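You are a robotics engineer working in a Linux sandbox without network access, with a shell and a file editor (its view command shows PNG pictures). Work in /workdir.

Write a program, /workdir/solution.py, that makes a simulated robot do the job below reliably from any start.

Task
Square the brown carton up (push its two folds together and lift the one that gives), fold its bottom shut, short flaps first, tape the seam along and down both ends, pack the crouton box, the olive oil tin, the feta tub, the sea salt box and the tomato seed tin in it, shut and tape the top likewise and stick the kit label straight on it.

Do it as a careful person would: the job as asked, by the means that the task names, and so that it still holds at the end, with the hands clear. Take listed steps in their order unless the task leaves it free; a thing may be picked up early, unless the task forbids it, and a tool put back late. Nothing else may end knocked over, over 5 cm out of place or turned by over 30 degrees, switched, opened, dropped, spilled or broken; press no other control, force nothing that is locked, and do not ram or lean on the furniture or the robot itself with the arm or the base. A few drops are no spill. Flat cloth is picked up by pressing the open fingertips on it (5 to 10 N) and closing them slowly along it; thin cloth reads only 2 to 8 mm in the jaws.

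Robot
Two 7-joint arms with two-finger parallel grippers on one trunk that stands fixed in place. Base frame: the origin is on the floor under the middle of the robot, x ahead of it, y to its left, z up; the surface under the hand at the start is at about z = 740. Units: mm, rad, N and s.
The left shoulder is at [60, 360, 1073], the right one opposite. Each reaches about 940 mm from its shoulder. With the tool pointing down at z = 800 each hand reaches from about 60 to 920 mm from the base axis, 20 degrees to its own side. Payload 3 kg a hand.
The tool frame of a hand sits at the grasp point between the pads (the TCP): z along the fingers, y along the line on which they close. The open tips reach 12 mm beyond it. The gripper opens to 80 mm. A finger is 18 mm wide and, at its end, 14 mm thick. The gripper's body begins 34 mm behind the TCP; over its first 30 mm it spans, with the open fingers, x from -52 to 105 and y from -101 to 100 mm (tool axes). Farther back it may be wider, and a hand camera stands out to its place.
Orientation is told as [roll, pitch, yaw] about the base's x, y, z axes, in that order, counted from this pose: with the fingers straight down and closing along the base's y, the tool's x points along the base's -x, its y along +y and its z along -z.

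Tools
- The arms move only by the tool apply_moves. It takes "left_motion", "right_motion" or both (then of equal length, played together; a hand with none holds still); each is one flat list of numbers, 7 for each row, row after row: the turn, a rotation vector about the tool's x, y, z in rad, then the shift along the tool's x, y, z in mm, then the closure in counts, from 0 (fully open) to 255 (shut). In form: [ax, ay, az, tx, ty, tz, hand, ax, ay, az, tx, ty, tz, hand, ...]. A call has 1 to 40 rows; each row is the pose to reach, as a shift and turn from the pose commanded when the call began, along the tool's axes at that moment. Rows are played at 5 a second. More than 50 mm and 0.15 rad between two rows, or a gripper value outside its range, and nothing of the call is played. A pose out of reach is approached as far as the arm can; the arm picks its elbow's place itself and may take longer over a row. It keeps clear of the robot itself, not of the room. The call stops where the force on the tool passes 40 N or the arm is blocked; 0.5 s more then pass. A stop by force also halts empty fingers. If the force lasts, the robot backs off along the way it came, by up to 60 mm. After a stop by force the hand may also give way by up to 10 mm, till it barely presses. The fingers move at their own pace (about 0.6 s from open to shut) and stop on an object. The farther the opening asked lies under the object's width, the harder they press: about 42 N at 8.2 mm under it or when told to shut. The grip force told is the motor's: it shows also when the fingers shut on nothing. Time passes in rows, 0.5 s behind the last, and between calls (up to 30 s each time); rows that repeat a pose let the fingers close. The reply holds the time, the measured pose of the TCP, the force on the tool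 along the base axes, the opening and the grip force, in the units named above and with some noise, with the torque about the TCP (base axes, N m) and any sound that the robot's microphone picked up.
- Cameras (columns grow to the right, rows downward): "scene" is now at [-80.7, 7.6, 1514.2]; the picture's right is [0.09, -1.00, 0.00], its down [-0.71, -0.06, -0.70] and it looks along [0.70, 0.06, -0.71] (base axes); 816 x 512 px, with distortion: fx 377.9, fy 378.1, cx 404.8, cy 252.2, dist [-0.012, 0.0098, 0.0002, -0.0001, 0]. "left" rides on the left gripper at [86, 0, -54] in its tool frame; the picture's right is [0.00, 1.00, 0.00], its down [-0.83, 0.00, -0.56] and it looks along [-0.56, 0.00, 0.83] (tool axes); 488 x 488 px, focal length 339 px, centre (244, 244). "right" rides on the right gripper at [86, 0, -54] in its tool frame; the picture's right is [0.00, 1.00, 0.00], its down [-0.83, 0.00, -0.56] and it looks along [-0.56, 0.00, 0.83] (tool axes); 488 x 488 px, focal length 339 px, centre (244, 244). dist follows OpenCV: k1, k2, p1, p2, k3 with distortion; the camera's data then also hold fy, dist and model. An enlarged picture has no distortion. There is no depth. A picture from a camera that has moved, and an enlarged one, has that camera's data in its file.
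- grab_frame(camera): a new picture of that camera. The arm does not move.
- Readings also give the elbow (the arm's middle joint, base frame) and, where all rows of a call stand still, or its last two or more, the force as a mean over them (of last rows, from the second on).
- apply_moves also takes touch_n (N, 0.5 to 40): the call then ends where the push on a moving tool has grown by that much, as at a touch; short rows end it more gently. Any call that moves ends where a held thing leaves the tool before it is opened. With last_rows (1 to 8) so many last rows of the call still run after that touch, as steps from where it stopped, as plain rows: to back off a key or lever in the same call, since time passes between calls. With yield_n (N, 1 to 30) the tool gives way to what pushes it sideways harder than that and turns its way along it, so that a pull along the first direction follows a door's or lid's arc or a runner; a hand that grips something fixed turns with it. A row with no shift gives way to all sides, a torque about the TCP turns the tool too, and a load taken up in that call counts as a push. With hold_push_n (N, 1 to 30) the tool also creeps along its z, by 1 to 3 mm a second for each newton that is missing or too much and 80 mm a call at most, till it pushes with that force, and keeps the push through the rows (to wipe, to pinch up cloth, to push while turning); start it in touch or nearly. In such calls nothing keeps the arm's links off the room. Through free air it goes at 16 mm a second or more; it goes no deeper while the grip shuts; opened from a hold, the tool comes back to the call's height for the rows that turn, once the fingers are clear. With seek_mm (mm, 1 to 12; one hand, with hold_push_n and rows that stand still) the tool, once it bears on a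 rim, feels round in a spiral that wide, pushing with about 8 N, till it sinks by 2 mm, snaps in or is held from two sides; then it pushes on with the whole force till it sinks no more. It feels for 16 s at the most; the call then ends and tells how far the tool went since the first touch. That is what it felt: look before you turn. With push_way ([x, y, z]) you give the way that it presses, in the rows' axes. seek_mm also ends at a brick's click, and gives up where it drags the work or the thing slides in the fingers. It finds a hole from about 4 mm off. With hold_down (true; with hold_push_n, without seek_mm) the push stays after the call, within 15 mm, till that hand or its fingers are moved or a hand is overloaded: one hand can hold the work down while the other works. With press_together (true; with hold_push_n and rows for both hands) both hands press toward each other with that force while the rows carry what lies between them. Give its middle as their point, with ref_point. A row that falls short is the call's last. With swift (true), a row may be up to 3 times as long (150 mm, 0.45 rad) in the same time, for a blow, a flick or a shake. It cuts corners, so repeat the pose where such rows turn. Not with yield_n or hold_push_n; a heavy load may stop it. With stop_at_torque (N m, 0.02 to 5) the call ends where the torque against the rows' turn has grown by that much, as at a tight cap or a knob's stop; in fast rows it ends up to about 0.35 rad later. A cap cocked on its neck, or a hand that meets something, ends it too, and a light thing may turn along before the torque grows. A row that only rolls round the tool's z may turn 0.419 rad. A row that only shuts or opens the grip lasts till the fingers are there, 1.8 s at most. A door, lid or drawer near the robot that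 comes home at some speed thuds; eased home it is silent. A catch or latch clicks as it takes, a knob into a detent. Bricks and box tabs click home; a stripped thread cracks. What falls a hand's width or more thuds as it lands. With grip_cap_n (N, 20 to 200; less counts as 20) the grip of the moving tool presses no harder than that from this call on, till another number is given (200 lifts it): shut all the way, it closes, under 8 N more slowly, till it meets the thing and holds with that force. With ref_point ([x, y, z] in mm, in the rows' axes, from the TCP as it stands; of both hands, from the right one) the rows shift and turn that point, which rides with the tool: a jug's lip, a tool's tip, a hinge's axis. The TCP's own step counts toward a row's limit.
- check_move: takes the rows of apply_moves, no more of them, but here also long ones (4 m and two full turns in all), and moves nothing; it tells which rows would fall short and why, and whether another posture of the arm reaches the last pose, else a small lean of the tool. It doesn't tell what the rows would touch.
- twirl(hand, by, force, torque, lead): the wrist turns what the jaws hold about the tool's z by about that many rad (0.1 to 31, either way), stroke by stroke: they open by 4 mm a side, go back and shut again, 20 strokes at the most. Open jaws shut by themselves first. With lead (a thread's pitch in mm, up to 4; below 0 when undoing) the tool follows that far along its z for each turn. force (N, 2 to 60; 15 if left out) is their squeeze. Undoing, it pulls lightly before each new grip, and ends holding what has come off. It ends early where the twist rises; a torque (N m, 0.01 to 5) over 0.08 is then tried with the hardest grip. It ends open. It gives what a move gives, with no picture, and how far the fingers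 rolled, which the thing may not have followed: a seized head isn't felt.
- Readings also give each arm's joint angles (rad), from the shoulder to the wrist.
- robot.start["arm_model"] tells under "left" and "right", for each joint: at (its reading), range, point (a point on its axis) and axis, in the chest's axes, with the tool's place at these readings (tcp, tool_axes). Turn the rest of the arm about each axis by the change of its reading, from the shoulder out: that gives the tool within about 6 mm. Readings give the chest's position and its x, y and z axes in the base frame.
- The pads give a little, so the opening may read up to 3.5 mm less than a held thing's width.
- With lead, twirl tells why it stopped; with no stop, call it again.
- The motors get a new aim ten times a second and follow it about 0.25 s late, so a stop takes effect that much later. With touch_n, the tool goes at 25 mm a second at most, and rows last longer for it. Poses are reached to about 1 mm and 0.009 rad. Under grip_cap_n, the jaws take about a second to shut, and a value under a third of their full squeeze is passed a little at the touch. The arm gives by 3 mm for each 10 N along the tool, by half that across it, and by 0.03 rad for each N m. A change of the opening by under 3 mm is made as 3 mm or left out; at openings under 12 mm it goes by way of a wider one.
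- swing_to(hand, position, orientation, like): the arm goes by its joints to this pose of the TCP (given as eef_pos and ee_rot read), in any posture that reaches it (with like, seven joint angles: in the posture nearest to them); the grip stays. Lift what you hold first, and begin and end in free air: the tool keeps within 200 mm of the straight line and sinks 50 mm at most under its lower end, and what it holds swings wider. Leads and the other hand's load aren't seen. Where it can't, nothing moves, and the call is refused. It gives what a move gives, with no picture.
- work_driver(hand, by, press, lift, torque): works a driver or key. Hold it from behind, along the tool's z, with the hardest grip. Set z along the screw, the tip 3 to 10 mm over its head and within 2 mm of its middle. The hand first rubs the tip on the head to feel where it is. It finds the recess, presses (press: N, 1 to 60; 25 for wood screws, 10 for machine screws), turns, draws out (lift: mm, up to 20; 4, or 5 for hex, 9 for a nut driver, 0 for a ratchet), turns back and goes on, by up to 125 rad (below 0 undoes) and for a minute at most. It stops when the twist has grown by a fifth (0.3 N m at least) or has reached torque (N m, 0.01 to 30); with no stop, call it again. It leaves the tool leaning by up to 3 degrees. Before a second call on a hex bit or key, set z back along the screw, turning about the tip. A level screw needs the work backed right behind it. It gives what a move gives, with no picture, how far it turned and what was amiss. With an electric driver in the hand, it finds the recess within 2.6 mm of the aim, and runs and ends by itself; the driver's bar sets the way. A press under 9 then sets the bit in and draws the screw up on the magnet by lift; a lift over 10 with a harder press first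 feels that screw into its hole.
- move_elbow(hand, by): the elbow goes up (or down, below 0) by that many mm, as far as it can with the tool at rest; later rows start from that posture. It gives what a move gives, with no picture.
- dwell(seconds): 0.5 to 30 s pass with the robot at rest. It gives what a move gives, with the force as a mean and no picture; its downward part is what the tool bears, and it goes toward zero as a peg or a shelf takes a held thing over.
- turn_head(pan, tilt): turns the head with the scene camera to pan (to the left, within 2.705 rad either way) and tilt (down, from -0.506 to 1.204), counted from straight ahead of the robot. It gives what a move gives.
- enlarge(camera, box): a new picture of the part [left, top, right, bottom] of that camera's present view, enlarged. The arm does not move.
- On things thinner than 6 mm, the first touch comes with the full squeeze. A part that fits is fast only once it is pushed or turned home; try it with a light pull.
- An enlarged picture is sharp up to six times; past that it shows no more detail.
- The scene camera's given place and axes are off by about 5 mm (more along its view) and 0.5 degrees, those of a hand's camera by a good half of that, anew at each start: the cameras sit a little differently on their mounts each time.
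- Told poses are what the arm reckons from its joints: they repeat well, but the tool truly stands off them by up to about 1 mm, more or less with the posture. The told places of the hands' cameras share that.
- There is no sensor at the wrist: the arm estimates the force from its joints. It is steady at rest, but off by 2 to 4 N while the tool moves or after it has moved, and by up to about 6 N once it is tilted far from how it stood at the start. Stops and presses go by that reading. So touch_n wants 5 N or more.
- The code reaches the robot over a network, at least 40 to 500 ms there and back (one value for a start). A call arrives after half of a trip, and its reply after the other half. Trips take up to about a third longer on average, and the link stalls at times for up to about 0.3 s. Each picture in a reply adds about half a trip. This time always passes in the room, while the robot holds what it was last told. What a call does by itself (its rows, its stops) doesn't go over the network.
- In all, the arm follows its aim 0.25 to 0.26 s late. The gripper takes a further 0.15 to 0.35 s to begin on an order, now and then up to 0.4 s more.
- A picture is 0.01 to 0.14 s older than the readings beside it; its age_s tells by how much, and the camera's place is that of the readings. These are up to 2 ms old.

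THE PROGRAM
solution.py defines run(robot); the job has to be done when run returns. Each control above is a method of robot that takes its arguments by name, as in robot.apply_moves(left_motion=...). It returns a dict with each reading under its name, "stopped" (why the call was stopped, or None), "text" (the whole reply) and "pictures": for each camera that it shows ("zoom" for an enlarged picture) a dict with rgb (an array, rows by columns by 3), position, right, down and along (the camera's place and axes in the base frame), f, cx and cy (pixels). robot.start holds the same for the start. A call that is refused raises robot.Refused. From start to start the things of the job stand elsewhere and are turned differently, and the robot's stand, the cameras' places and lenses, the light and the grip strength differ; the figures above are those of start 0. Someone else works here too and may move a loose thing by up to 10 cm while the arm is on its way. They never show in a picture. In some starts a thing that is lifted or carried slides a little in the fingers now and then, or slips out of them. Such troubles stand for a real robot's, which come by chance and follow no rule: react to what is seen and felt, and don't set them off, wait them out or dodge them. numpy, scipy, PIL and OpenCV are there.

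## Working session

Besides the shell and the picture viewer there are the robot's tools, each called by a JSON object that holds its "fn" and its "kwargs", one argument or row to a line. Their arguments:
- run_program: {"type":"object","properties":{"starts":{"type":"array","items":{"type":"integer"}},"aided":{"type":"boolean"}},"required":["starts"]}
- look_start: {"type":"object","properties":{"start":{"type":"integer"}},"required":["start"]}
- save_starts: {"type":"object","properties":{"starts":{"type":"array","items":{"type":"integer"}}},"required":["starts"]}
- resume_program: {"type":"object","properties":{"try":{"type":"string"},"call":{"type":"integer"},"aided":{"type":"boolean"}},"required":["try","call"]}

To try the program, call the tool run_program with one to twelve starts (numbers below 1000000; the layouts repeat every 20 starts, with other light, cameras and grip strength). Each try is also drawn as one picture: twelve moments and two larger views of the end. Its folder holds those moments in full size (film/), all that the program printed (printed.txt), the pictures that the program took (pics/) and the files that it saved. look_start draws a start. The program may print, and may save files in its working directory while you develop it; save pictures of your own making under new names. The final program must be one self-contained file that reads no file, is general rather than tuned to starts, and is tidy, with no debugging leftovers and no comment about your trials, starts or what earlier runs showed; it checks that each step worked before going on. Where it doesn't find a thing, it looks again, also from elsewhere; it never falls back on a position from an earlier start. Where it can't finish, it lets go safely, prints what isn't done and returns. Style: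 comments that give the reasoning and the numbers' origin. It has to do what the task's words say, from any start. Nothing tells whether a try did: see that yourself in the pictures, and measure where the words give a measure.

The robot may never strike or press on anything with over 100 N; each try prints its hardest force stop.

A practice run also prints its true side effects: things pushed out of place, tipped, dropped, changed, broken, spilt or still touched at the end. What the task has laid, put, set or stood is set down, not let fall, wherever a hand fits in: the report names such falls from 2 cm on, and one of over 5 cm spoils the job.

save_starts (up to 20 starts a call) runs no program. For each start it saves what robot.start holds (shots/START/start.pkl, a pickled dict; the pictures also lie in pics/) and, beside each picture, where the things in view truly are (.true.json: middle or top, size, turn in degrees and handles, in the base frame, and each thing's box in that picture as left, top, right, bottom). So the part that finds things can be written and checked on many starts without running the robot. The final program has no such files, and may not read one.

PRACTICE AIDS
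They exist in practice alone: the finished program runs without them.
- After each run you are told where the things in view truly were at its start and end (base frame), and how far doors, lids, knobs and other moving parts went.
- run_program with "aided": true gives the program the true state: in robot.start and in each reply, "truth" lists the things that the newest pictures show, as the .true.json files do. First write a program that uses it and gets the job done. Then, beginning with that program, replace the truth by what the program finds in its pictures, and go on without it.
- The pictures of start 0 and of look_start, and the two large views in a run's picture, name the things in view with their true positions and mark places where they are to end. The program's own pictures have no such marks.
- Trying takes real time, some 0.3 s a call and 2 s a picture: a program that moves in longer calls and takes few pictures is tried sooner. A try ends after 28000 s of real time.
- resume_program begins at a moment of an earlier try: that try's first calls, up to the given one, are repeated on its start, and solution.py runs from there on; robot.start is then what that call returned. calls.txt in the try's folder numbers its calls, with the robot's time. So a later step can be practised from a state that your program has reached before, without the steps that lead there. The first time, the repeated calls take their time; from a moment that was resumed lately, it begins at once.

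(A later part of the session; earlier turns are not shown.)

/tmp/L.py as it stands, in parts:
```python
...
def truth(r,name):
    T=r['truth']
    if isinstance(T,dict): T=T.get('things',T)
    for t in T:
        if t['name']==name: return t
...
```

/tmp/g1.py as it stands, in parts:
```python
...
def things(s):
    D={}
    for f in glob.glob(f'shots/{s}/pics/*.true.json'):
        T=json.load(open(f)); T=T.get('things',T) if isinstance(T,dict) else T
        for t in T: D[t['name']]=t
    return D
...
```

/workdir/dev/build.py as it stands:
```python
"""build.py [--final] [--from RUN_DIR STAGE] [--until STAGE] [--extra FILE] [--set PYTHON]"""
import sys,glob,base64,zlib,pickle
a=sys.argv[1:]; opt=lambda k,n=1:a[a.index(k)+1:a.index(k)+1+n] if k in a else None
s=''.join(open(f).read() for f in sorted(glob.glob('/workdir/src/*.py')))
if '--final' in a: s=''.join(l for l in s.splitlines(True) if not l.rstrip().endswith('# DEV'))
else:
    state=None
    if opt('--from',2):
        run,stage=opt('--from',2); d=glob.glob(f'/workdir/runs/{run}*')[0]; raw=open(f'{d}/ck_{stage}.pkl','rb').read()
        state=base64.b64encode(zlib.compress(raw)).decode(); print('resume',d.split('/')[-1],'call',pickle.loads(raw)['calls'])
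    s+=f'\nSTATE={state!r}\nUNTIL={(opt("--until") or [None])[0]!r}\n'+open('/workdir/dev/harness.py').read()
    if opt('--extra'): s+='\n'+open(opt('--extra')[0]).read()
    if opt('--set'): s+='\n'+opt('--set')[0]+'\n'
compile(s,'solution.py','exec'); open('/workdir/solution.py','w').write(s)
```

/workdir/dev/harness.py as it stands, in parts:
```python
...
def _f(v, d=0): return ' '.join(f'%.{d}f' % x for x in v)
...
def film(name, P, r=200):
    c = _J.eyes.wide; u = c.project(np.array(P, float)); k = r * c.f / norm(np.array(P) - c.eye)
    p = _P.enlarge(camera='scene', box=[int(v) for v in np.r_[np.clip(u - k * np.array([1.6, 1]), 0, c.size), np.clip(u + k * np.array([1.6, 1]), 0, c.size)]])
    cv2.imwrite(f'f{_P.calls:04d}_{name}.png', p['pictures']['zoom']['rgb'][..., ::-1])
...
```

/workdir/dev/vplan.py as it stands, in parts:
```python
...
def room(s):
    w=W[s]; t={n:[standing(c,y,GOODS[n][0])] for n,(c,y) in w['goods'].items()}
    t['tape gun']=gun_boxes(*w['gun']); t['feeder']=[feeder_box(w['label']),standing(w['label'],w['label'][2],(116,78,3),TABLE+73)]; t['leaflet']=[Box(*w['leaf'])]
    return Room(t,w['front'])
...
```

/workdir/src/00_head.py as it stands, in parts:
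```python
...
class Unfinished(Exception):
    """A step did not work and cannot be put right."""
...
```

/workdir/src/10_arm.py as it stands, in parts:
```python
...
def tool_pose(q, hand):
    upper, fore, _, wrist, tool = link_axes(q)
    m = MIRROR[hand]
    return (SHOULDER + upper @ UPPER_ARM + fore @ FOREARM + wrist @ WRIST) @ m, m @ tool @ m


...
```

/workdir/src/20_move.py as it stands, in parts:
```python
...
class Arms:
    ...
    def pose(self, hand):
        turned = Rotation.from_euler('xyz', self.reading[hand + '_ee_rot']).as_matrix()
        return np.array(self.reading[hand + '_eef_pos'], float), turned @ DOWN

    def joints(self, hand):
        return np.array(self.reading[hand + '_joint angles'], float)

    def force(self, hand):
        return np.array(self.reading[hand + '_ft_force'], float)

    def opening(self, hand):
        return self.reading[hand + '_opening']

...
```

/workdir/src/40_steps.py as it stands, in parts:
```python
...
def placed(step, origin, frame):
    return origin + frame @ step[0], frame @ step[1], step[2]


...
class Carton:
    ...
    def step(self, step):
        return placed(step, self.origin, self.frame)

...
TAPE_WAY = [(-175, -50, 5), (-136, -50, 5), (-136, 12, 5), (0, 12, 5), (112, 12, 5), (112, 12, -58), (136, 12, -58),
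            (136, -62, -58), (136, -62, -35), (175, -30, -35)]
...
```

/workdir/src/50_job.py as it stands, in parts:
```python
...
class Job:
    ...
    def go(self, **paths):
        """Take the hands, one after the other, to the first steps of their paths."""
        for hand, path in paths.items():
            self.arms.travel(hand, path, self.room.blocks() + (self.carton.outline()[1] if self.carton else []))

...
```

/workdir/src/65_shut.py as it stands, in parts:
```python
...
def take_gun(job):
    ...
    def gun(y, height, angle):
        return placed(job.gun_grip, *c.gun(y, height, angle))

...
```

```bash
cd /workdir && cat dev/lg; dev/lg 070_start1 150 170 260; dev/lg 072_start1 160 170 260 | tail -8; ls runs | tail; cat dev/harness.py
```

```text
#!/bin/bash
# lg RUN FROM TO : log lines by call number, shortened
awk -v a=$2 -v b=$3 '{ if ($1+0>0) n=$1+0; if (n>=a && n<=b) print }' /workdir/runs/$1/log.txt | sed -E 's/<(shut|tape)_(bottom|top)//; s/<(shut|tape|pack|square_up|stick_label) / /; s/^([0-9]+) move</\1 /; s/travel<go</go</; s/ t([0-9]+)\.[0-9]/ t\1/' | cut -c1-${4:-210}
150 hand<see_carton<look_at_carton 
151 hand<see_carton<look_at_carton 
152 scene<see_carton<look_at_carton 
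# carton 574 -33 24.9 -0.9 51 47 85 85 q0.54 TRUE C 494 -70 876 y-65 t90 bbf=46 btf=2 bw=90 fbf=52 ftf=-1 lbf=88 lw=90 rbf=87 rw=90
##### tape_bottom
153 swing<go<take_gun t302 l:505 138 1088 F 1 -0 2 o80 r:666 -324 1066 F -1 1 -0 o80
154 swing<go<take_gun t304 l:505 139 1088 F 2 0 3 o80 r:605 -304 1003 F -0 -1 0 o80
155 swing<go<take_gun t307 l:505 139 1088 F -1 0 3 o80 r:403 -308 898 F 1 1 2 o80
156 go<take_gun t308 l:505 139 1088 F -0 0 3 o80 r:403 -309 897 F 1 0 1 o42
157 hand<look<take_gun 
158 take_gun t311 l:505 139 1088 F 1 -1 1 o80 r:419 -305 800 F -0 -2 1 o42
159 take_gun t313 l:505 139 1088 F 0 -1 2 o80 r:431 -304 774 F 0 -1 1 o42
160 jaws<take_gun t315 l:505 139 1088 F 0 -1 2 o80 r:431 -304 774 F -1 -2 0 o22
161 nudge<take_gun t317 l:505 139 1088 F 1 -1 0 o80 r:431 -304 804 F -0 -0 -4 o22 [tape INr 31 -17 19 -54 0 -20 y5 t0]
162 nudge<take_gun t319 l:505 138 1088 F 1 -1 2 o80 r:431 -305 882 F -0 -0 -4 o22
163 swing<go<come_to_carton<lay_tape t323 l:505 139 1088 F 0 1 2 o80 r:578 -458 945 F -1 -2 -6 o22
164 swing<go<come_to_carton<lay_tape t325 l:505 139 1088 F 0 1 1 o80 r:636 -343 1035 F 0 -1 -1 o0 heard: thud STOP stopped (right hand): the held thing left the tool; the commanded pose is now the measured one [brown at 494 -59 876 y-61 t90 d10]
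# FAILED in tape_bottom call 164 Stopped('stopped (right hand): the held thing left the tool; the commanded pose is now the measured one') ['tape_bottom:2041', 'tape:2030', 'lay_tape:1959', 'come_to_carton:1622', 'go:1541', 'travel:483', 'swing:460']
165 film 
163 move t322 l:505 138 1088 F 0 0 2 o80 r:430 -306 882 F -1 0 -4 o22
164 move t324 l:505 138 1088 F 0 0 2 o80 r:430 -306 882 F -1 0 -4 o22
165 move t327 l:505 138 1088 F 0 0 1 o80 r:430 -306 882 F -1 0 -4 o22
166 move t330 l:505 138 1088 F 0 0 1 o80 r:430 -306 882 F -1 0 -4 o22
167 nudge t334 l:505 138 1088 F 0 -0 2 o80 r:489 -363 902 F 0 0 -4 o22
168 nudge t337 l:505 138 1088 F -0 -0 1 o80 r:507 -380 907 F -0 -0 -3 o22 STOP stopped in row 9 (right hand): the arm was blocked; the commanded pose is now the measured one
# FAILED in tape_bottom call 168 Stopped('stopped in row 9 (right hand): the arm was blocked; the commanded pose is now the measured one') ['tape_bottom:2327', 'nudge:445', 'move:409']
169 film 
066_start0
067_start0
068_start0
069_start0
070_start1
070_start2
070_start3
070_start4
071_start2
072_start1
# ======== dev harness ========
import pickle as _pk, zlib as _z, base64 as _b64, sys as _sys, types as _ty, io as _io, traceback as _tb, time as _tm
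class _Proxy:
    def __init__(s, robot, calls):
        s._r, s.calls, s.start, s.Refused, s.truth, s.refused = robot, calls, robot.start, robot.Refused, {}, 0
        s.note(robot.start); s.log = open('log.txt', 'w')
    def note(s, r):
        T = r.get('truth') or []
        if isinstance(T, dict): T = T.get('things', T)
        s.new = {t['name']: t for t in T}; s.truth.update(s.new)
    was = {}
    def changes(s, r):
        out = ''
        for n, t in s.new.items():
            if n not in (*GOODS, 'brown carton', 'green tape gun', 'kit label'): continue
            p, where, a = np.array(t['centre']), 'at', np.array([t['yaw'], t['tilt']], float)
            for h in HANDS:
                if h + '_eef_pos' in r and r[h + '_finger_force'] > 5 and n != 'brown carton' and len(_J.arms.load[h]) and norm(p - r[h + '_eef_pos']) < (70 if n in ('green tape gun', 'kit label') else 40):
                    R = Rotation.from_euler('xyz', r[h + '_ee_rot']).as_matrix() @ DOWN
                    p, where = (p - r[h + '_eef_pos']) @ R, 'IN' + h[0]
                    if n == 'green tape gun': p = np.r_[p, (np.array(t['handles'][0]) - r[h + '_eef_pos']) @ R]
            if where == 'at' and 'left_eef_pos' not in r and s.was.get(n, ('at',))[0] != 'at': continue
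            o = s.was.get(n)
            if o is None or o[0] != where or norm(o[1] - p) > (3.5 if where == 'at' else 2.8) or (where == 'at' and np.abs(wrap(a - o[2])).max() > 2.5):
                out += f" [{n.split()[-2]} {where} {_f(p)} y{a[0]:.0f} t{a[1]:.0f}" + (f" d{norm(o[1] - p):.0f}" if o and o[0] == where else '') + ']'; s.was[n] = where, p, a
        return out
    def __getattr__(s, name):
        f = getattr(s._r, name)
        def g(**kw):
            try: r = f(**kw)
            except s.Refused as e:
                s.refused += 1; s.calls += REFUSED_COUNTS; print('refused', name, str(e)[:100], file=s.log); raise
            s.calls += 1; s.note(r)
            fr = _sys._getframe(1); chain = []
            while fr and fr.f_code.co_name != 'run': chain.append(fr.f_code.co_name); fr = fr.f_back
            t = f"{s.calls} {'<'.join(c for c in chain if c[0] != '<')} "
            if 'left_eef_pos' in r and name != 'grab_frame':
                t += f"t{r['time']} " + ' '.join(f"{h[0]}:{_f(r[h+'_eef_pos'])} F {_f(r[h+'_ft_force'])} o{r[h+'_opening']:.0f}" for h in HANDS)
            t += ' '.join(' ' + l for l in r.get('text', '').split('\n') if l.startswith('heard') or 'fall short' in l) + (' STOP ' + r['stopped'][:110] if r.get('stopped') else '')
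            print(t + s.changes(r), file=s.log, flush=True)
            return r
        return g
REFUSED_COUNTS = 0
def _f(v, d=0): return ' '.join(f'%.{d}f' % x for x in v)
def true_carton():
    T = _P.truth; t = T.get('brown carton')
    if not t: return ''
    a = {''.join(w[0] for w in n.split()[2:]): round(v['now']) for n, v in T.items() if 'now' in v and abs(v['now']) > 0.5}
    return f"TRUE C {_f(t['centre'])} y{t['yaw']:.0f} t{t['tilt']} " + ' '.join(f'{k}={v}' for k, v in sorted(a.items()))
def true_gun():
    t = _P.truth['green tape gun']; o, G = gun_at(_J.arms.pose('right'), GUN_GRIP)
    note('gun off', _f((np.array(t['centre']) - o) @ G - (-141.5, 49.5, 0), 1), '| handle', _f((np.array(t['handles'][0]) - o) @ G - (-234, 32.7, 0), 1), 'green tape gun' in _P.new)
def snap(name): pass
def note(*a):
    if not QUIET or str(a[0]).startswith('FAILED'): print(*a)
    print('#', *a, file=_P.log, flush=True)
QUIET = True
def film(name, P, r=200):
    c = _J.eyes.wide; u = c.project(np.array(P, float)); k = r * c.f / norm(np.array(P) - c.eye)
    p = _P.enlarge(camera='scene', box=[int(v) for v in np.r_[np.clip(u - k * np.array([1.6, 1]), 0, c.size), np.clip(u + k * np.array([1.6, 1]), 0, c.size)]])
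    cv2.imwrite(f'f{_P.calls:04d}_{name}.png', p['pictures']['zoom']['rgb'][..., ::-1])
_mod = _ty.ModuleType('sol'); _sys.modules['sol'] = _mod
for _n, _c in list(globals().items()):
    if isinstance(_c, type) and _c.__module__ == __name__: _c.__module__ = 'sol'; setattr(_mod, _n, _c)
class _Pickler(_pk.Pickler):
    def persistent_id(s, o):
        if isinstance(o, _Proxy): return 'robot'
        if isinstance(o, dict) and 'pictures' in o: return 'reading'
        if isinstance(o, np.ndarray) and o.size > 100000: return 'none'
class _Unpickler(_pk.Unpickler):
    def persistent_load(s, k): return {'robot': _P, 'reading': _P.start, 'none': None}[k]
_VIEWS = []; _view = Eyes.view; _STAGE = ['']
def _saving(self, picture, camera):
    v = _view(self, picture, camera)
    _VIEWS.append(dict(rgb=cv2.imencode('.png', v.rgb[..., ::-1])[1], f=v.f, cx=v.centre[0], cy=v.centre[1], position=v.told[0], right=v.told[1][:, 0], down=v.told[1][:, 1], along=v.told[1][:, 2], tag=camera,
                       screen=cv2.imencode('.png', v.screen.astype(np.uint8))[1], call=_P.calls, stage=_STAGE[0], truth=dict(_P.truth), new=list(_P.new), poses={h: (*self.arms.pose(h), self.arms.opening(h)) for h in HANDS},
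                       carton=_J.carton and dict(_J.carton.__dict__)))
    return v
Eyes.view = _saving
def run(robot):
    global _P, _J
    _t0 = _tm.time()
    st = _pk.loads(_z.decompress(_b64.b64decode(STATE))) if STATE else None
    _P = _Proxy(robot, st['calls'] if st else 0)
    _J = job = _Unpickler(_io.BytesIO(st['job'])).load() if st else Job(_P)
    names = [s.__name__ for s, _ in STAGES]
    if st: _P.truth.update(st['truth'])
    try:
        for i, (stage, _) in enumerate(STAGES):
            if st and i < names.index(st['stage']): continue
            _STAGE[0] = stage.__name__
            f = _io.BytesIO(); _Pickler(f).dump(job)
            _pk.dump(dict(calls=_P.calls, stage=stage.__name__, job=f.getvalue(), truth=_P.truth), open(f'ck_{stage.__name__}.pkl', 'wb'))
            if stage.__name__ == UNTIL: break
            print('#####', stage.__name__, file=_P.log, flush=True)
            globals()[stage.__name__](job)
        else: print('ALL DONE')
    except Exception as e:
        note('FAILED in', _STAGE[0], 'call', _P.calls, repr(e)[:300], [f'{f.name}:{f.lineno}' for f in _tb.extract_tb(e.__traceback__)[1:]])
        try: film('fail', [550, -30, 850], 330)
        except Exception: pass
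    finally:
        _pk.dump(dict(views=_VIEWS, mounts=job.eyes.mounts, tints=job.eyes.tints), open('views.pkl', 'wb'))
        print('calls', _P.calls, 'refused', _P.refused, 't', job.arms.reading['time'], 'wall %.0f' % (_tm.time() - _t0))
```

```bash
cd /workdir && cat src/55_goods.py src/60_erect.py src/70_pack.py src/75_label.py src/90_run.py
```

```text
# ---------------------------------------------------------------------------------------------
# Handling the goods

CARRY_LEVEL = TABLE + 270  # the goods then pass over the open flaps
GENTLE = 20  # the lightest grip there is; the goods are light cartons and tubs


def drag(arms, force, **paths):
    """Press on a thing with the fingertips and draw it along: they hold better than the table does."""
    arms.move(25, **{h: [shifted(p[0], 14 * Z)] for h, p in paths.items()})
    arms.move(CREEP, **{h: [shifted(p[0], 4 * Z)] for h, p in paths.items()})
    if arms.press(force, 16, **{h: -Z for h in paths}):
        arms.move(**{h: [shifted(s, arms.aim[h][0] - p[0][0]) for s in p] for h, p in paths.items()})
    arms.nudge(**{h: 12 * Z for h in paths})
    arms.nudge(FAST, **{h: 90 * Z for h in paths})


def gap_to(blocks, *steps):
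    points = np.concatenate([hand_points(s) for s in steps])
    return min(box.distance(points).min() for box in blocks)


def hand_for(box):
    return 'left' if box.centre[1] > -60 else 'right'


def easiest(hand, options, blocks):
    """Of several paths, the one with most room for the hand and most freedom for the arm."""
    def worth(path):
        return min(gap_to(blocks, *path), 14) + 25 * min(margin([(hand, [shifted(path[0], 70 * Z)] + path)]), 0.4)

    return max(options, key=worth)


def draw_out(job, name):
    """Slide one of the goods to where the hand has room to grasp it."""
    box, hand = job.seen[name], hand_for(job.seen[name])
    goal = job.room.without(name).for_good(box, np.r_[job.clutter, skin(job.carton.block()) if job.carton else job.clutter],
                                           sliding=True)
    by = np.r_[goal[:2] - box.centre[:2], 0]
    presses = [(box.at((0, 0, box.half[2] + 12)), rz(yaw) @ DOWN, 12) for yaw in range(-180, 180, 15)]
    path = easiest(hand, [[p, shifted(p, by)] for p in presses], job.blocks(name))
    job.go(**{hand: [shifted(path[0], 70 * Z)] + path})
    if job.look(name, [hand]) < 12:
        box = job.seen[name]
        drag(job.arms, 6, **{hand: [shifted(p, box.at((0, 0, box.half[2] + 12)) - path[0][0]) for p in path]})
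        job.put(name, Box(box.centre + by, box.axes, 2 * box.half))


def pick(job, name):
    """Take one of the goods from the table. Returns the hand, and the thing's block in its tool axes."""
    arms = job.arms
    for _ in range(7):
        hand = hand_for(job.seen[name])

        def grasps():
            return [[grasp(job.seen[name], turned)] for turned in (0, 180)]

        step = easiest(hand, grasps(), job.blocks(name))[0]
        if gap_to(job.blocks(name), step) < 7:
            draw_out(job, name)
            continue
        job.go(**{hand: [shifted(step, 70 * Z), step]})
        arms.jaws(rest=0, cap=200, **{hand: step[2]})
        if job.look(name, [hand]) > 25:
            continue
        box, step = job.seen[name], min(grasps(), key=lambda g: distance(g[0], step)[1])[0]
        if gap_to(job.blocks(name), step) < 4:
            continue
        arms.move(25, **{hand: [shifted(step, 45 * Z), shifted(step, 24 * Z)]})
        if not arms.move(touch=10, **{hand: [step]}):
            arms.jaws(cap=GENTLE, **{hand: 0})
            if abs(arms.opening(hand) + 1.5 - 2 * box.half[1]) < 5:
                p, r = arms.pose(hand)
                job.remove(name)
                arms.load[hand] = np.array([[0, 0, 14, norm(box.half)]])
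                arms.move(**{hand: [shifted(step, 20 * Z, 0)]})
                arms.nudge(FAST, **{hand: Z * (TABLE + 170 - step[0][2])})
                return hand, Box((box.centre - p) @ r * (1, 0, 1), r.T @ box.axes, 2 * box.half)
            arms.jaws(**{hand: step[2]})
        arms.nudge(25, **{hand: 70 * Z})
    raise Unfinished(f'cannot pick up the {name}')


def let_go(arms, hand, opening):
    arms.jaws(**{hand: opening})
    arms.load[hand] = NO_LOAD


def set_aside(job, name, zone):
    """Put one of the goods down where it is out of the way of the work."""
    arms = job.arms
    hand, held = pick(job, name)
    size = 2 * held.half
    goal = job.room.for_good(job.seen[name], np.r_[job.clutter, zone])
    box = standing(goal, goal[2], size)
    step = easiest(hand, [[grasp(box, turned)] for turned in (0, 180)], job.blocks())[0]
    job.go(**{hand: [shifted(step, 70 * Z, 0), step]})
    arms.move(25, **{hand: [shifted(step, 15 * Z, 0)]})
    arms.move(CREEP, touch=8, **{hand: [shifted(step, 0, 0)]})
    let_go(arms, hand, step[2])
    arms.nudge(25, **{hand: 70 * Z})
    job.put(name, box)


# ---------------------------------------------------------------------------------------------
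# Squaring the carton up

def make_room(job):
    """Choose the places of the whole job, clear them, and slide the flat carton to the first one."""
    flat, room = job.seen['flat carton'], job.room.without('flat carton')
    squaring = room.for_squaring(flat)
    room = room.without(*squaring.hinder)
    _, before, after = room.for_turning()
    tube = room.without(*before.hinder, *after.hinder).for_tube(before.place)
    job.tube_place, job.work_place = tube.place, before.place
    choices = squaring, before, after, tube
    note('plan', *[f'[{_f(c.place)}] {c.cost:.0f} {c.hinder or ""}' for c in choices], 'flat', _f(flat))  # DEV
    for name in GOODS:
        if any(name in c.hinder for c in choices):
            set_aside(job, name, np.concatenate([c.zone for c in choices]))
    if norm(squaring.place - flat) > 0:
        def presses(place):
            return [placed(((0, s * 110, TABLE + 24), leaning(s, 0), FOLD_OPENING), np.r_[place[:2], 0], rz(place[2]))
                    for s in (1, -1)]

        job.go(**pair([[shifted(s, 90 * Z) for s in presses(flat)], presses(flat), presses(squaring.place)]))
        if job.look('flat carton', HANDS) < 15:
            drag(job.arms, 7, **pair([presses(p) for p in np.linspace(job.seen['flat carton'], squaring.place, 5)]))
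            job.put('flat carton', squaring.place)


def open_tube(job):
    """Push the folds together till the tube is at its stop, and hold it by its short walls."""
    arms, flat = job.arms, job.seen['flat carton']
    arms.move(25, **pair([folds(flat, 2, 8, 60), folds(flat, 2, 8, 12)]))
    arms.move(CREEP, **pair([folds(flat, 2, 8), folds(flat, 2)]))
    try:
        arms.move(**pair([folds(flat, angle) for angle in np.linspace(2, 30, 12)]))
    except Stopped:
        return False
    arms.move(**pair([folds(flat, angle) for angle in np.linspace(34, 126, 24)]))
    middle = np.r_[flat[:2], TABLE + 175] + rz(flat[2]) @ (0, 50, 0)
    arms.move(**pair([tube_grip(middle, rz(flat[2]), 8)]))
    free = {h: arms.force(h) for h in HANDS}
    arms.move(CREEP, **pair([tube_grip(middle, rz(flat[2]), -4)]))
    note('tube grip', [_f((arms.force(h) - free[h]) @ rz(flat[2])) for h in HANDS])  # DEV
    return True


def square_up(job):
    """Open the flat carton and stand it on its top flaps."""
    arms = job.arms
    for _ in range(5):
        make_room(job)
        flat, (*xy, yaw) = job.seen['flat carton'], job.tube_place
        job.go(**pair([folds(flat, 2, 8, 110)] + [folds(flat, angle) for angle in (2, 55, 90, 126)]
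                      + tube_turn(xy, yaw) + tube_release(xy, yaw)))
        moved = job.look('flat carton', HANDS)
        note('flat', _f(job.seen['flat carton'], 1), 'moved %.1f' % moved, true_carton())  # DEV
        if moved > 9:
            continue
        if open_tube(job):
            break
        arms.move(**pair([folds(flat, 2, 8, 5), folds(flat, 2, 8, 110)]))
    else:
        raise Unfinished('the carton does not open')
    job.remove('flat carton')
    arms.nudge(**{h: 60 * Z for h in HANDS})
    arms.move(15, **pair(tube_turn(xy, yaw)))
    stood, *away = tube_release(xy, yaw)
    arms.move(20, rest=0, **pair([[shifted(s, 14 * Z) for s in stood]]))
    arms.move(CREEP, **pair([stood]))
    arms.move(**pair(away[:2]))
    arms.move(FAST, **pair(away[2:]))
    # Let go, the tube springs back to about 103 degrees.
    job.carton = Carton(xy, yaw - 43, True, 13)


def carry_square(job, goal):
    """Take the carton by its short flaps, pull it square and set it down at the goal."""
    arms, c = job.arms, job.carton

    def grips(carton, opening, up=0):
        return [carton.short_flap_grip(SIDE[h], opening, up) for h in HANDS]

    now = np.r_[c.xy, c.yaw, c.skew]
    way = [Carton(x[:2], x[2], c.bottom_up, x[3]) for x in np.linspace(now, np.r_[goal, 0], 8)]
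    job.go(**pair([grips(c, 48, 60), grips(c, 48), grips(way[-1], 48)]))
    arms.jaws(rest=0, cap=200, left=48, right=48)
    arms.move(20, **pair([grips(c, 48)]))
    arms.jaws(left=0, right=0)
    if all(1 < arms.opening(h) < 6 for h in HANDS):
        arms.move(**pair([grips(there, 0, 9) for there in way]))
        arms.move(CREEP, **pair([grips(way[-1], 0)]))
        job.carton = way[-1]
    arms.jaws(left=40, right=40)
    arms.nudge(25, left=60 * Z, right=60 * Z)


def stand_square(job):
    for _ in range(4):
        c = job.look_at_carton(job.carton, (10, 5, 5, 4))
        if abs(c.skew) < 2.5 and norm((np.r_[c.xy, c.yaw] - job.work_place) * (1, 1, 2)) < 12:
            return
        carry_square(job, job.work_place)
    raise Unfinished('the carton does not stay square')


# ---------------------------------------------------------------------------------------------
# Turning the carton upright and packing it

def turn_upright(job):
    arms, c = job.arms, job.carton
    job.look_round()
    height, before, after = job.room.for_turning(np.array([[*c.xy, c.yaw]]))
    note('turn', height, *[f'[{_f(c.place)}] {c.cost:.0f} {c.hinder or ""}' for c in (before, after)])  # DEV
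    for name in GOODS:
        if name in before.hinder | after.hinder:
            set_aside(job, name, np.r_[before.zone, after.zone])
    goal = Carton(after.place[:2], after.place[2], False, -c.skew)

    def grip(gap, up=0):
        return wall_grip(np.r_[c.xy, height + up], c.yaw, 0, gap)

    job.go(**pair([grip(18, 130)] + turn_over(c, goal, height)))
    job.see_carton(HANDS, (5, 3, 1, 0)); job.carton = c  # DEV
    arms.move(25, **pair([grip(18, 35)]))
    arms.move(**pair([grip(12), grip(6)]))
    free = {h: arms.force(h) for h in HANDS}
    arms.move(CREEP, **pair([grip(-3.3)]))
    note('wall grip', [_f((arms.force(h) - free[h]) @ c.frame) for h in HANDS])  # DEV
    *way, stood = turn_over(c, goal, height)
    arms.move(18, **pair(way + [[shifted(s, 35 * Z) for s in stood]]))
    arms.move(**pair([[shifted(s, 8 * Z) for s in stood]]))
    arms.move(CREEP, **pair([stood]))
    apart = {h: SIDE[h] * goal.frame @ Y for h in HANDS}
    arms.nudge(6, **{h: 18 * apart[h] for h in HANDS})
    arms.nudge(25, **{h: 130 * Z + 20 * apart[h] for h in HANDS})
    job.look_at_carton(goal)


FLOOR = TABLE + 2 * CARD  # on the short flaps; between them the floor is one layer lower
LOWEST = TABLE + 44  # with the grasp point any lower, the wrist would sit on the open flaps


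def push_to_end(job, hand, end, box):
    """The hand is too long to reach the ends; but jaws that open behind a thing push it there."""
    arms, c = job.arms, job.carton
    width, over = 2 * box.half[1], FLOOR + 2 * box.half[2] + 20
    arms.move(**{hand: [c.inside(end * 20, over, width + 12, end * 9)]})
    arms.jaws(cap=200, **{hand: 0})
    arms.move(6, **{hand: [c.inside(-end * 26, over, 0, -end * 10)]})
    note('behind', arms.move(touch=9, **{hand: [c.inside(-end * 26, LOWEST, 0, -end * 10)]}), _f(arms.force(hand) @ c.frame))  # DEV
    last = end * (LONG / 2 - 4 - width - 54)  # a finger's outer face is 54 from the middle of the open jaws
    arms.move(6, **{hand: [c.inside(0, LOWEST, 0)] + [c.inside(last * u, LOWEST, 80 * u) for u in np.linspace(0, 1, 12)]})
    note('pushed', _f(arms.force(hand) @ c.frame))  # DEV
    arms.move(6, **{hand: [c.inside(0, LOWEST + 5, 60)]})


def put_in(job, name, end, floor):
    """Put one of the goods in the middle, on what lies there, and push it to an end if one is given."""
    arms, c = job.arms, job.carton
    hand, held = pick(job, name)
    level = max(LOWEST, floor + held.centre[2] + held.half[2])
    job.go(**{hand: [c.inside(0, CARRY_LEVEL, 0), c.inside(0, level, 0)]})
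    job.see_carton([hand]); job.carton = c  # DEV
    arms.move(25, **{hand: [c.inside(0, TABLE + 180, 0)]})
    touched = arms.move(touch=9, **{hand: [c.inside(0, level + 20, 0), c.inside(end * 20, level + 8, 0, end * 9)]})
    arms.move(CREEP, **{hand: [c.inside(end * 20, level, 0, end * 9)]})
    note(name, touched, 'level %.1f' % level, _f(arms.force(hand) @ c.frame), _f(arms.joints(hand), 1))  # DEV
    let_go(arms, hand, 2 * held.half[1] + 12)
    if end:
        push_to_end(job, hand, end, held)
    arms.move(20, **{hand: [c.inside(0, z, arms.aim[hand][2]) for z in (level + 30, CARRY_LEVEL)]})
    job.see_carton([hand])
    t = _P.truth[name]; note('   true', _f((np.array(t['centre']) - c.origin * (1, 1, 0)) @ c.frame), round(t['yaw'] - c.yaw), t['tilt'])  # DEV


def pack(job):
    """The two long things go to the ends; the other three are stacked between them, 90 mm high."""
    floor = FLOOR - CARD
    for name, end in zip(GOODS, (1, -1, 0, 0, 0)):
        put_in(job, name, end, FLOOR if end else floor)
        floor += 0 if end else GOODS[name][0][2]
        job.stand_by(*[h for h in HANDS if abs(job.arms.aim[h][0][1]) < 400 and name in list(GOODS)[3:]])


# ---------------------------------------------------------------------------------------------
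# The label

def take_label(job):
    arms = job.arms

    def grip(away=0, up=0):
        label = job.seen['kit label']
        return shifted(label_grip(label, 28), rz(label[2]) @ (-away, 0, up))

    for _ in range(5):
        job.go(left=[grip(60, 90), grip(25), grip(), grip(-10, 130)])
        if job.look('kit label', ['left']) > 25:
            continue
        arms.move(20, left=[grip(30, 25), grip(30, 5)])
        # The label's end sticks where it first meets the lower finger: 16 mm from its tip.
        arms.move(5, left=[grip(30, -14), grip(-1, -14), grip()])
        snap('a')  # DEV
        arms.jaws(cap=200, left=0)
        snap('b')  # DEV
        arms.move(6, left=[shifted(grip(-away, up), 0, 0) for away, up in ((0, 20), (10, 60), (10, 130))])
        arms.load['left'] = np.array([[0, 0, 40, 42], [0, 0, 85, 42.0]])
        snap('c')  # DEV
        return
    raise Unfinished('cannot pick up the label')


def stick_label(job):
    arms, c = job.arms, job.carton
    job.stand_by('right')
    take_label(job)
    job.go(left=[c.label(0, 50), c.label(0), c.label(85.5, away=40)])
    arms.move(left=[c.label(0, 8)])
    arms.move(5, rest=0, left=[c.label(0, -1), c.label(55, -1), c.label(68, -1)])
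    arms.move(CREEP, touch=6, left=[c.label(85.5, -0.5)])
    snap('d')  # DEV
    note('laid', _f(arms.force('left') @ c.frame), arms.heard)  # DEV
    # The glue also sticks to the lower finger, so the right hand holds the label down while that leaves.
    holds = [c.fingers_on(-1, -42, -42, height, 30, 42) for height in (70, 0)]
    job.go(right=holds)
    arms.move(20, right=[shifted(holds[1], 10 * Z)])
    arms.move(CREEP, right=[shifted(holds[1], 3 * Z)])
    arms.press(8, 10, right=-Z)
    let_go(arms, 'left', 12)
    arms.move(5, left=[back(arms.aim['left'], 40)])
    arms.nudge(FAST, left=c.frame @ (0, 80, 100))
    job.stand_by('left')
    arms.nudge(right=20 * Z)
    for y in (-43, -14, 14, 43):
        arms.move(20, right=[c.fingers_on(-1, -42, y, height, 30) for height in (25, 10)])
        arms.move(CREEP, right=[c.fingers_on(-1, -42, y, 2, 30)])
        arms.press(8, 8, right=-Z)
        arms.nudge(right=22 * Z)
    arms.nudge(FAST, right=80 * Z)
    c = job.look_at_carton(c, (7, 4, 1, 0))
    t = _P.truth['kit label']; note('   true', _f((np.array(t['centre']) - c.origin) @ c.frame), round(t['yaw'] - c.yaw), t['tilt'])  # DEV
    job.stand_by(*HANDS)


STAGES = ((survey, 'finding the things'), (square_up, 'squaring the carton'), (stand_square, 'squaring the carton'),
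          (shut_bottom, 'folding the bottom'),
          (tape_bottom, 'taping the bottom'), (turn_upright, 'turning the carton upright'), (pack, 'packing'),
          (shut_top, 'folding the top'), (tape_top, 'taping the top'), (stick_label, 'sticking on the label'))
```

```bash
cd /workdir && ls runs/072_start1 runs/072_start1/film; python3 - <<'E'
import pickle
print(open('runs/072_start1/calls.txt').read()[-900:])
E
```

```text
runs/072_start1:
calls.txt
ck_tape_bottom.pkl
f0169_fail.png
film
film.png
log.txt
pics
printed.txt
solution.py
views.pkl

runs/072_start1/film:
00_0s.png
01_18s.png
02_64s.png
03_83s.png
04_98s.png
05_126s.png
06_143s.png
07_170s.png
08_201s.png
09_239s.png
10_288s.png
11_338s.png
s
131 259.7 s apply_moves
132 261.5 s apply_moves
133 263.5 s apply_moves
134 265.4 s apply_moves
135 268.4 s apply_moves
136 270.0 s apply_moves
137 272.2 s swing_to
138 274.2 s swing_to
139 276.3 s swing_to
140 278.5 s swing_to
141 280.4 s apply_moves
142 282.0 s apply_moves
143 287.9 s apply_moves
144 291.2 s apply_moves
145 293.0 s apply_moves
146 294.6 s swing_to
147 295.8 s apply_moves
148 297.9 s swing_to
149 299.1 s apply_moves
150 299.4 s grab_frame
151 299.8 s grab_frame
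152 300.2 s enlarge
153 302.6 s swing_to
154 304.7 s swing_to
155 306.7 s swing_to
156 308.4 s apply_moves
157 308.7 s grab_frame
158 311.2 s apply_moves
159 313.3 s apply_moves
160 315.5 s apply_moves
161 317.1 s apply_moves
162 319.0 s apply_moves
163 322.0 s apply_moves
164 324.9 s apply_moves
165 327.8 s apply_moves
166 330.8 s apply_moves
167 334.2 s apply_moves
168 337.3 s apply_moves
169 337.6 s enlarge
```

View /workdir/runs/072_start1/film.png

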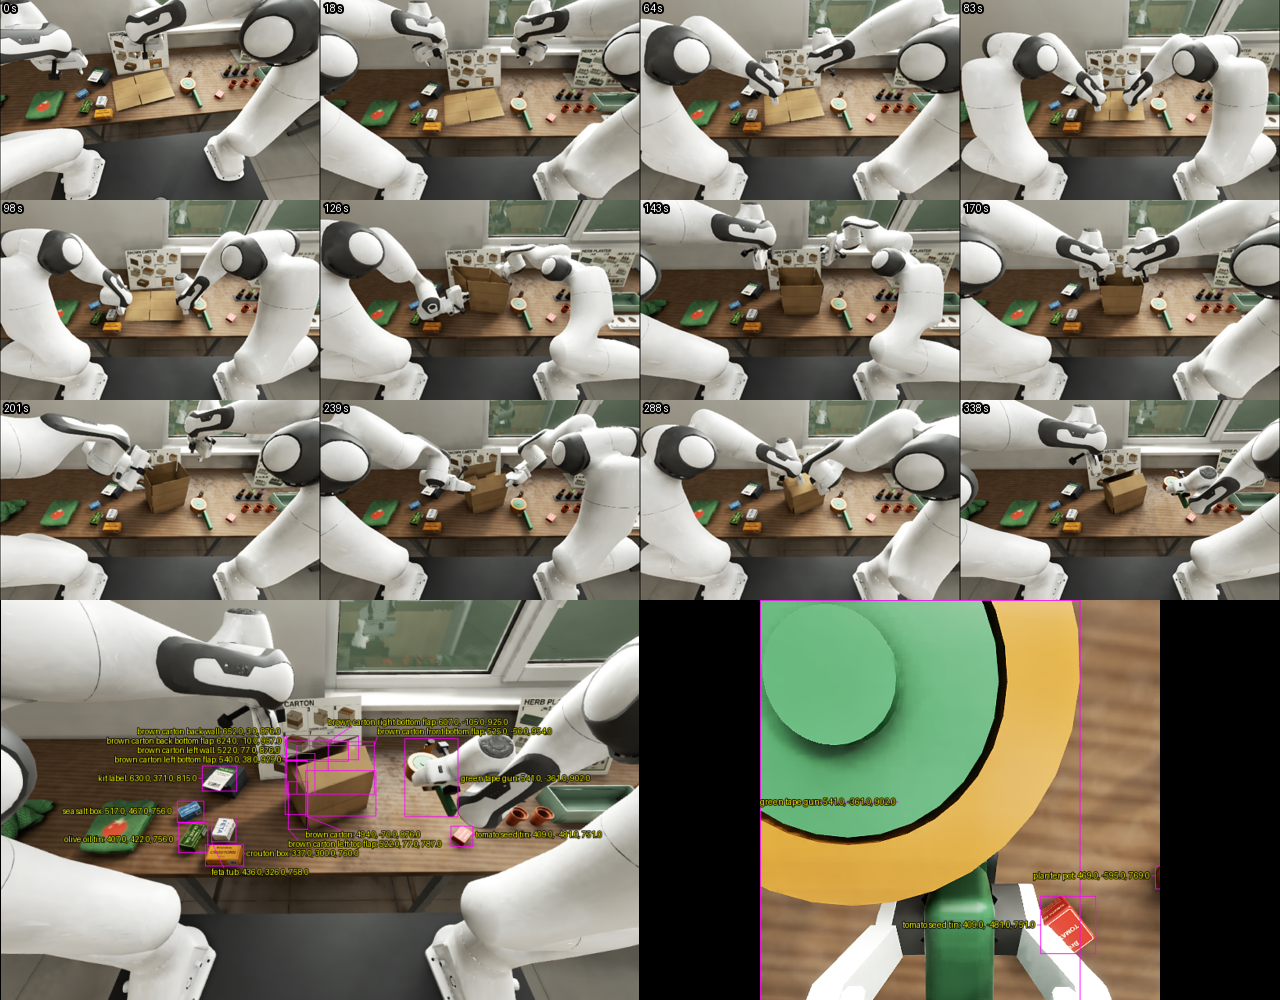

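```bash
cd /workdir && cat > /tmp/x.py <<'E'
def tape_bottom(job):
    a=job.arms
    take_gun(job)
    def st(n):
        t=_P.truth['green tape gun']; print(n,a.reading['time'],_f(a.pose('right')[0]),_f(a.joints('right'),1),a.opening('right'),a.reading['right_finger_force'],_f(a.force('right')),t['centre'],t['yaw'],t['tilt'],a.heard)
    st('lifted')
    sw=a.swing
    def slow(hand,step,like):
        q0=a.joints(hand)
        for q in np.linspace(q0,like,5)[1:]:
            try: sw(hand,(*tool_pose(q,hand),0),q)
            finally:
                st('leg'); film('leg',a.pose(hand)[0],330)
    a.swing=slow
    c=job.carton
    job.go(right=[placed(job.gun_grip, *c.gun(*way)) for way in [(-175, 80, 5)] + TAPE_WAY])
    st('end')
    raise Unfinished('x')
E
./py dev/build.py --from 070_start1 tape_bottom --extra /tmp/x.py
```

```text
resume 070_start1 call 152
```

{"fn": "resume_program", "kwargs": {
  "try": "070_start1",
  "call": 152,
  "aided": true
}}

```text
start 1: the program ran to its end; ended at 343 s after 36 calls; force stops 0; side effects: kit gun is still touched; picture: runs/073_start1/film.png
truly, at the start (base frame, mm): brown carton middle [510.0, 135.0, 742.0], turned -79.0 degrees; crouton box middle [337.0, 300.0, 760.0], turned -90.0 degrees; brown carton inside top [467.0, 127.0, 828.0], turned -79.0 degrees; olive oil tin middle [407.0, 422.0, 756.0], turned 167.0 degrees; feta tub middle [436.0, 326.0, 758.0], turned 173.0 degrees; sea salt box middle [517.0, 467.0, 756.0], turned 128.0 degrees; tomato seed tin middle [409.0, -481.0, 751.0], turned 133.0 degrees; kit label middle [630.0, 371.0, 815.0], turned -110.0 degrees; brown carton back wall middle [543.0, -31.0, 752.0], turned to 178.0 degrees (shut 90.0, open 0.0);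 brown carton back bottom flap middle [451.0, -50.0, 752.0], turned to 0.0 degrees (shut 90.0, open 0.0); brown carton back top flap middle [635.0, -13.0, 752.0], turned to 0.0 degrees (shut 90.0, open 0.0); brown carton front bottom flap middle [418.0, 117.0, 742.0], turned to 0.0 degrees (shut 90.0, open 0.0); brown carton left wall middle [504.0, 170.0, 749.0], turned to 2.0 degrees (shut 90.0, open 0.0); brown carton front top flap middle [602.0, 153.0, 742.0], turned to 0.0 degrees (shut 90.0, open 0.0); brown carton left bottom flap middle [415.0, 152.0, 749.0], turned to 0.0 degrees (shut 90.0, open 0.0); brown carton left top flap middle [592.0, 187.0, 749.0], turned to 0.0 degrees (shut 90.0, open 0.0)
truly, at the end (base frame, mm): brown carton middle [494.0, -70.0, 876.0], turned -65.0 degrees; crouton box middle [337.0, 300.0, 760.0], turned -90.0 degrees; brown carton inside top [573.0, -33.0, 921.0], turned -65.0 degrees; olive oil tin middle [407.0, 422.0, 756.0], turned 167.0 degrees; feta tub middle [436.0, 326.0, 758.0], turned 173.0 degrees; sea salt box middle [517.0, 467.0, 756.0], turned 128.0 degrees; tomato seed tin middle [409.0, -481.0, 751.0], turned 133.0 degrees; kit label middle [630.0, 371.0, 815.0], turned -110.0 degrees; green tape gun middle [673.0, -247.0, 1145.0], turned 117.0 degrees; brown carton left bottom flap middle [540.0, 38.0, 925.0], turned to 87.7 degrees (shut 90.0, open 0.0); brown carton left wall middle [522.0, 77.0, 876.0], turned to 89.6 degrees (shut 90.0, open 0.0); brown carton back bottom flap middle [624.0, -10.0, 957.0], turned to 45.9 degrees (shut 90.0, open 0.0); brown carton front bottom flap middle [525.0, -56.0, 954.0], turned to 52.0 degrees (shut 90.0, open 0.0); brown carton back wall middle [652.0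, 3.0, 876.0], turned to 90.4 degrees (shut 90.0, open 0.0); brown carton right bottom flap middle [607.0, -105.0, 925.0], turned to 87.2 degrees (shut 90.0, open 0.0); brown carton left top flap middle [522.0, 77.0, 787.0], turned to 0.0 degrees (shut 90.0, open 0.0)
truly, parts that move: brown carton back wall turns from 90 (shut) to 0 (open) degrees: 178 at the start, 90.4 to 178 on the way, 90.4 at the end; brown carton back bottom flap turns from 90 (shut) to 0 (open) degrees: 0 at the start, 0 to 45.9 on the way, 45.9 at the end; brown carton back top flap turns from 90 (shut) to 0 (open) degrees: 0 at the start, 0 to 0 on the way, 0 at the end; brown carton front bottom flap turns from 90 (shut) to 0 (open) degrees: 0 at the start, 0 to 52 on the way, 52 at the end; brown carton left wall turns from 90 (shut) to 0 (open) degrees: 2 at the start, 2 to 89.6 on the way, 89.6 at the end; brown carton front top flap turns from 90 (shut) to 0 (open) degrees: 0 at the start, -1.1 to 0 on the way, -1.1 at the end; brown carton left bottom flap turns from 90 (shut) to 0 (open) degrees: 0 at the start, 0 to 87.7 on the way, 87.7 at the end; brown carton left top flap turns from 90 (shut) to 0 (open) degrees: 0 at the start, 0 to 0 on the way, 0 at the end
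lifted 319.0 431 -305 882 -0.4 -0.0 0.3 2.7 -2.3 -0.1 -1.0 22.0 39.1 -1 -0 -4 [465.0, -285.0, 877.0] 5.0 0 
leg 320.5 470 -343 889 -0.4 0.0 0.3 2.6 -2.4 -0.0 -0.8 22.0 38.7 -1 0 -4 [507.0, -327.0, 887.0] -1.0 6 
leg 322.9 510 -381 904 -0.4 0.0 0.3 2.5 -2.6 0.1 -0.6 22.0 38.8 1 -1 -5 [549.0, -369.0, 906.0] -7.0 12 
leg 324.9 549 -421 925 -0.8 0.1 0.6 2.4 -2.6 0.1 -0.5 22.0 39.2 -1 0 -5 [588.0, -413.0, 932.0] -14.0 19 
leg 326.7 585 -463 952 -1.0 0.1 0.8 2.4 -2.8 0.2 -0.3 22.0 38.9 -0 0 -5 [624.0, -458.0, 965.0] -20.0 27 
leg 328.3 598 -420 940 -1.1 0.2 0.9 2.3 -2.6 0.2 -0.2 22.0 39.0 -1 -2 -4 [636.0, -425.0, 954.0] -36.0 28 
leg 330.1 610 -378 938 -1.1 0.3 1.0 2.3 -2.5 0.2 0.0 22.0 39.1 -0 -1 -5 [646.0, -393.0, 950.0] -48.0 36 
leg 331.7 621 -337 947 -1.1 0.4 1.1 2.3 -2.4 0.2 0.2 22.0 39.2 0 -2 -5 [654.0, -360.0, 953.0] -58.0 44 
leg 333.4 632 -300 967 -1.2 0.5 1.2 2.3 -2.3 0.2 0.4 22.0 38.6 -0 -1 -3 [661.0, -328.0, 965.0] -66.0 55 
leg 335.8 643 -268 1004 -1.3 0.6 1.3 2.2 -2.1 0.2 0.5 22.0 39.1 1 -0 -4 [667.0, -298.0, 992.0] -72.0 65 
leg 337.4 653 -247 1053 -1.3 0.6 1.4 2.2 -2.0 0.2 0.7 22.0 39.2 1 -2 -4 [672.0, -275.0, 1031.0] -78.0 75 
leg 339.1 661 -236 1113 -1.4 0.7 1.6 2.2 -1.9 0.2 0.9 22.0 38.7 1 -1 -4 [675.0, -257.0, 1082.0] -84.0 84 
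leg 340.7 664 -239 1183 -1.5 0.8 1.7 2.2 -1.8 0.2 1.1 22.0 38.9 2 -2 -4 [675.0, -250.0, 1146.0] 111.0 90 
end 342.4 663 -236 1182 -1.5 0.8 1.7 2.2 -1.8 0.2 1.1 22.0 38.6 2 -3 -4 [673.0, -247.0, 1145.0] 118.0 90 
FAILED in tape_bottom call 187 Unfinished('x') ['tape_bottom:2336']
calls 188 refused 0 t 342.4 wall 67
```

```bash
cd /workdir && cat > /tmp/x.py <<'E'
def tape_bottom(job):
    a=job.arms
    take_gun(job)
    def st(n):
        t=_P.truth['green tape gun']; print(n,a.reading['time'],_f(a.pose('right')[0]),_f(a.joints('right'),1),a.opening('right'),a.reading['right_finger_force'],_f(a.force('right')),t['centre'],t['yaw'],t['tilt'],a.heard)
    st('lifted')
    sw=a.swing
    def slow(hand,step,like):
        print('to',_f(step[0]),_f(like,1))
        try: sw(hand,step,like)
        finally: st('leg')
    a.swing=slow
    c=job.carton
    print([ (_f(b.centre),_f(b.half)) for b in job.room.things['leaflet']])
    job.go(right=[placed(job.gun_grip, *c.gun(*way)) for way in [(-175, 80, 5)] + TAPE_WAY])
    st('end')
    raise Unfinished('x')
E
./py dev/build.py --from 070_start1 tape_bottom --extra /tmp/x.py; grep -n "gun" runs/070_start1/log.txt | tail -3 | cut -c1-300
```

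```text
resume 070_start1 call 152
174:160 move<jaws<take_gun<tape<tape_bottom t315.6 l:505 139 1088 F 0 -1 2 o80 r:431 -304 774 F -1 -2 0 o22
175:161 move<nudge<take_gun<tape<tape_bottom t317.3 l:505 139 1088 F 1 -1 0 o80 r:431 -304 804 F -0 -0 -4 o22 [tape INr 31 -17 19 -54 0 -20 y5 t0]
176:162 move<nudge<take_gun<tape<tape_bottom t319.5 l:505 138 1088 F 1 -1 2 o80 r:431 -305 882 F -0 -0 -4 o22
```

{"fn": "resume_program", "kwargs": {
  "try": "070_start1",
  "call": 152,
  "aided": true
}}

```text
start 1: the program ran to its end; ended at 330 s after 15 calls; force stops 0; side effects: kit gun is still touched; picture: runs/074_start1/film.png
truly, at the start (base frame, mm): brown carton middle [510.0, 135.0, 742.0], turned -79.0 degrees; crouton box middle [337.0, 300.0, 760.0], turned -90.0 degrees; brown carton inside top [467.0, 127.0, 828.0], turned -79.0 degrees; olive oil tin middle [407.0, 422.0, 756.0], turned 167.0 degrees; feta tub middle [436.0, 326.0, 758.0], turned 173.0 degrees; sea salt box middle [517.0, 467.0, 756.0], turned 128.0 degrees; tomato seed tin middle [409.0, -481.0, 751.0], turned 133.0 degrees; kit label middle [630.0, 371.0, 815.0], turned -110.0 degrees; brown carton back wall middle [543.0, -31.0, 752.0], turned to 178.0 degrees (shut 90.0, open 0.0); brown carton back bottom flap middle [451.0, -50.0, 752.0], turned to 0.0 degrees (shut 90.0, open 0.0); brown carton back top flap middle [635.0, -13.0, 752.0], turned to 0.0 degrees (shut 90.0, open 0.0); brown carton front bottom flap middle [418.0, 117.0, 742.0], turned to 0.0 degrees (shut 90.0, open 0.0); brown carton left wall middle [504.0, 170.0, 749.0], turned to 2.0 degrees (shut 90.0, open 0.0); brown carton front top flap middle [602.0, 153.0, 742.0], turned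 to 0.0 degrees (shut 90.0, open 0.0); brown carton left bottom flap middle [415.0, 152.0, 749.0], turned to 0.0 degrees (shut 90.0, open 0.0); brown carton left top flap middle [592.0, 187.0, 749.0], turned to 0.0 degrees (shut 90.0, open 0.0)
truly, at the end (base frame, mm): brown carton middle [494.0, -70.0, 876.0], turned -65.0 degrees; crouton box middle [337.0, 300.0, 760.0], turned -90.0 degrees; brown carton inside top [573.0, -33.0, 921.0], turned -65.0 degrees; olive oil tin middle [407.0, 422.0, 756.0], turned 167.0 degrees; feta tub middle [436.0, 326.0, 758.0], turned 173.0 degrees; sea salt box middle [517.0, 467.0, 756.0], turned 128.0 degrees; tomato seed tin middle [409.0, -481.0, 751.0], turned 133.0 degrees; kit label middle [630.0, 371.0, 815.0], turned -110.0 degrees; green tape gun middle [674.0, -248.0, 1146.0], turned 118.0 degrees; brown carton left bottom flap middle [540.0, 38.0, 925.0], turned to 87.7 degrees (shut 90.0, open 0.0); brown carton left wall middle [522.0, 77.0, 876.0], turned to 89.6 degrees (shut 90.0, open 0.0); brown carton back bottom flap middle [624.0, -10.0, 957.0], turned to 45.9 degrees (shut 90.0, open 0.0); brown carton front bottom flap middle [525.0, -56.0, 954.0], turned to 52.0 degrees (shut 90.0, open 0.0); brown carton back wall middle [652.0, 3.0, 876.0], turned to 90.4 degrees (shut 90.0, open 0.0); brown carton right bottom flap middle [607.0, -105.0, 925.0], turned to 87.2 degrees (shut 90.0, open 0.0); brown carton left top flap middle [522.0, 77.0, 787.0], turned to 0.0 degrees (shut 90.0, open 0.0)
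truly, parts that move: brown carton back wall turns from 90 (shut) to 0 (open) degrees: 178 at the start, 90.4 to 178 on the way, 90.4 at the end; brown carton back bottom flap turns from 90 (shut) to 0 (open) degrees: 0 at the start, 0 to 45.9 on the way, 45.9 at the end; brown carton back top flap turns from 90 (shut) to 0 (open) degrees: 0 at the start, 0 to 0 on the way, 0 at the end; brown carton front bottom flap turns from 90 (shut) to 0 (open) degrees: 0 at the start, 0 to 52 on the way, 52 at the end; brown carton left wall turns from 90 (shut) to 0 (open) degrees: 2 at the start, 2 to 89.6 on the way, 89.6 at the end; brown carton front top flap turns from 90 (shut) to 0 (open) degrees: 0 at the start, -1.1 to 0 on the way, -1.1 at the end; brown carton left bottom flap turns from 90 (shut) to 0 (open) degrees: 0 at the start, 0 to 87.7 on the way, 87.7 at the end; brown carton left top flap turns from 90 (shut) to 0 (open) degrees: 0 at the start, 0 to 0 on the way, 0 at the end
lifted 319.2 430 -305 882 -0.4 -0.0 0.3 2.7 -2.3 -0.1 -1.0 22.0 39.1 -1 -0 -4 [465.0, -285.0, 878.0] 5.0 0 
[('830 42 847', '60 210 148')]
to 583 -462 950 -0.9 0.1 0.7 2.4 -2.8 0.2 -0.3
leg 322.0 583 -463 950 -0.9 0.1 0.7 2.4 -2.8 0.2 -0.3 22.0 39.2 0 -1 -6 [620.0, -457.0, 963.0] -19.0 27 
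to 630 -298 964 -1.2 0.5 1.2 2.3 -2.3 0.2 0.4
leg 324.9 630 -298 964 -1.2 0.5 1.2 2.3 -2.3 0.2 0.4 22.0 38.7 0 -1 -5 [658.0, -327.0, 962.0] -66.0 55 
to 663 -238 1182 -1.5 0.8 1.7 2.2 -1.8 0.2 1.1
leg 328.2 663 -238 1182 -1.5 0.8 1.7 2.2 -1.8 0.2 1.1 22.0 39.0 1 -1 -4 [674.0, -250.0, 1146.0] 114.0 90 
end 329.3 663 -237 1182 -1.5 0.8 1.7 2.2 -1.8 0.2 1.1 22.0 39.2 1 -2 -4 [674.0, -248.0, 1146.0] 118.0 90 
FAILED in tape_bottom call 166 Unfinished('x') ['tape_bottom:2335']
calls 167 refused 0 t 329.3 wall 37
```

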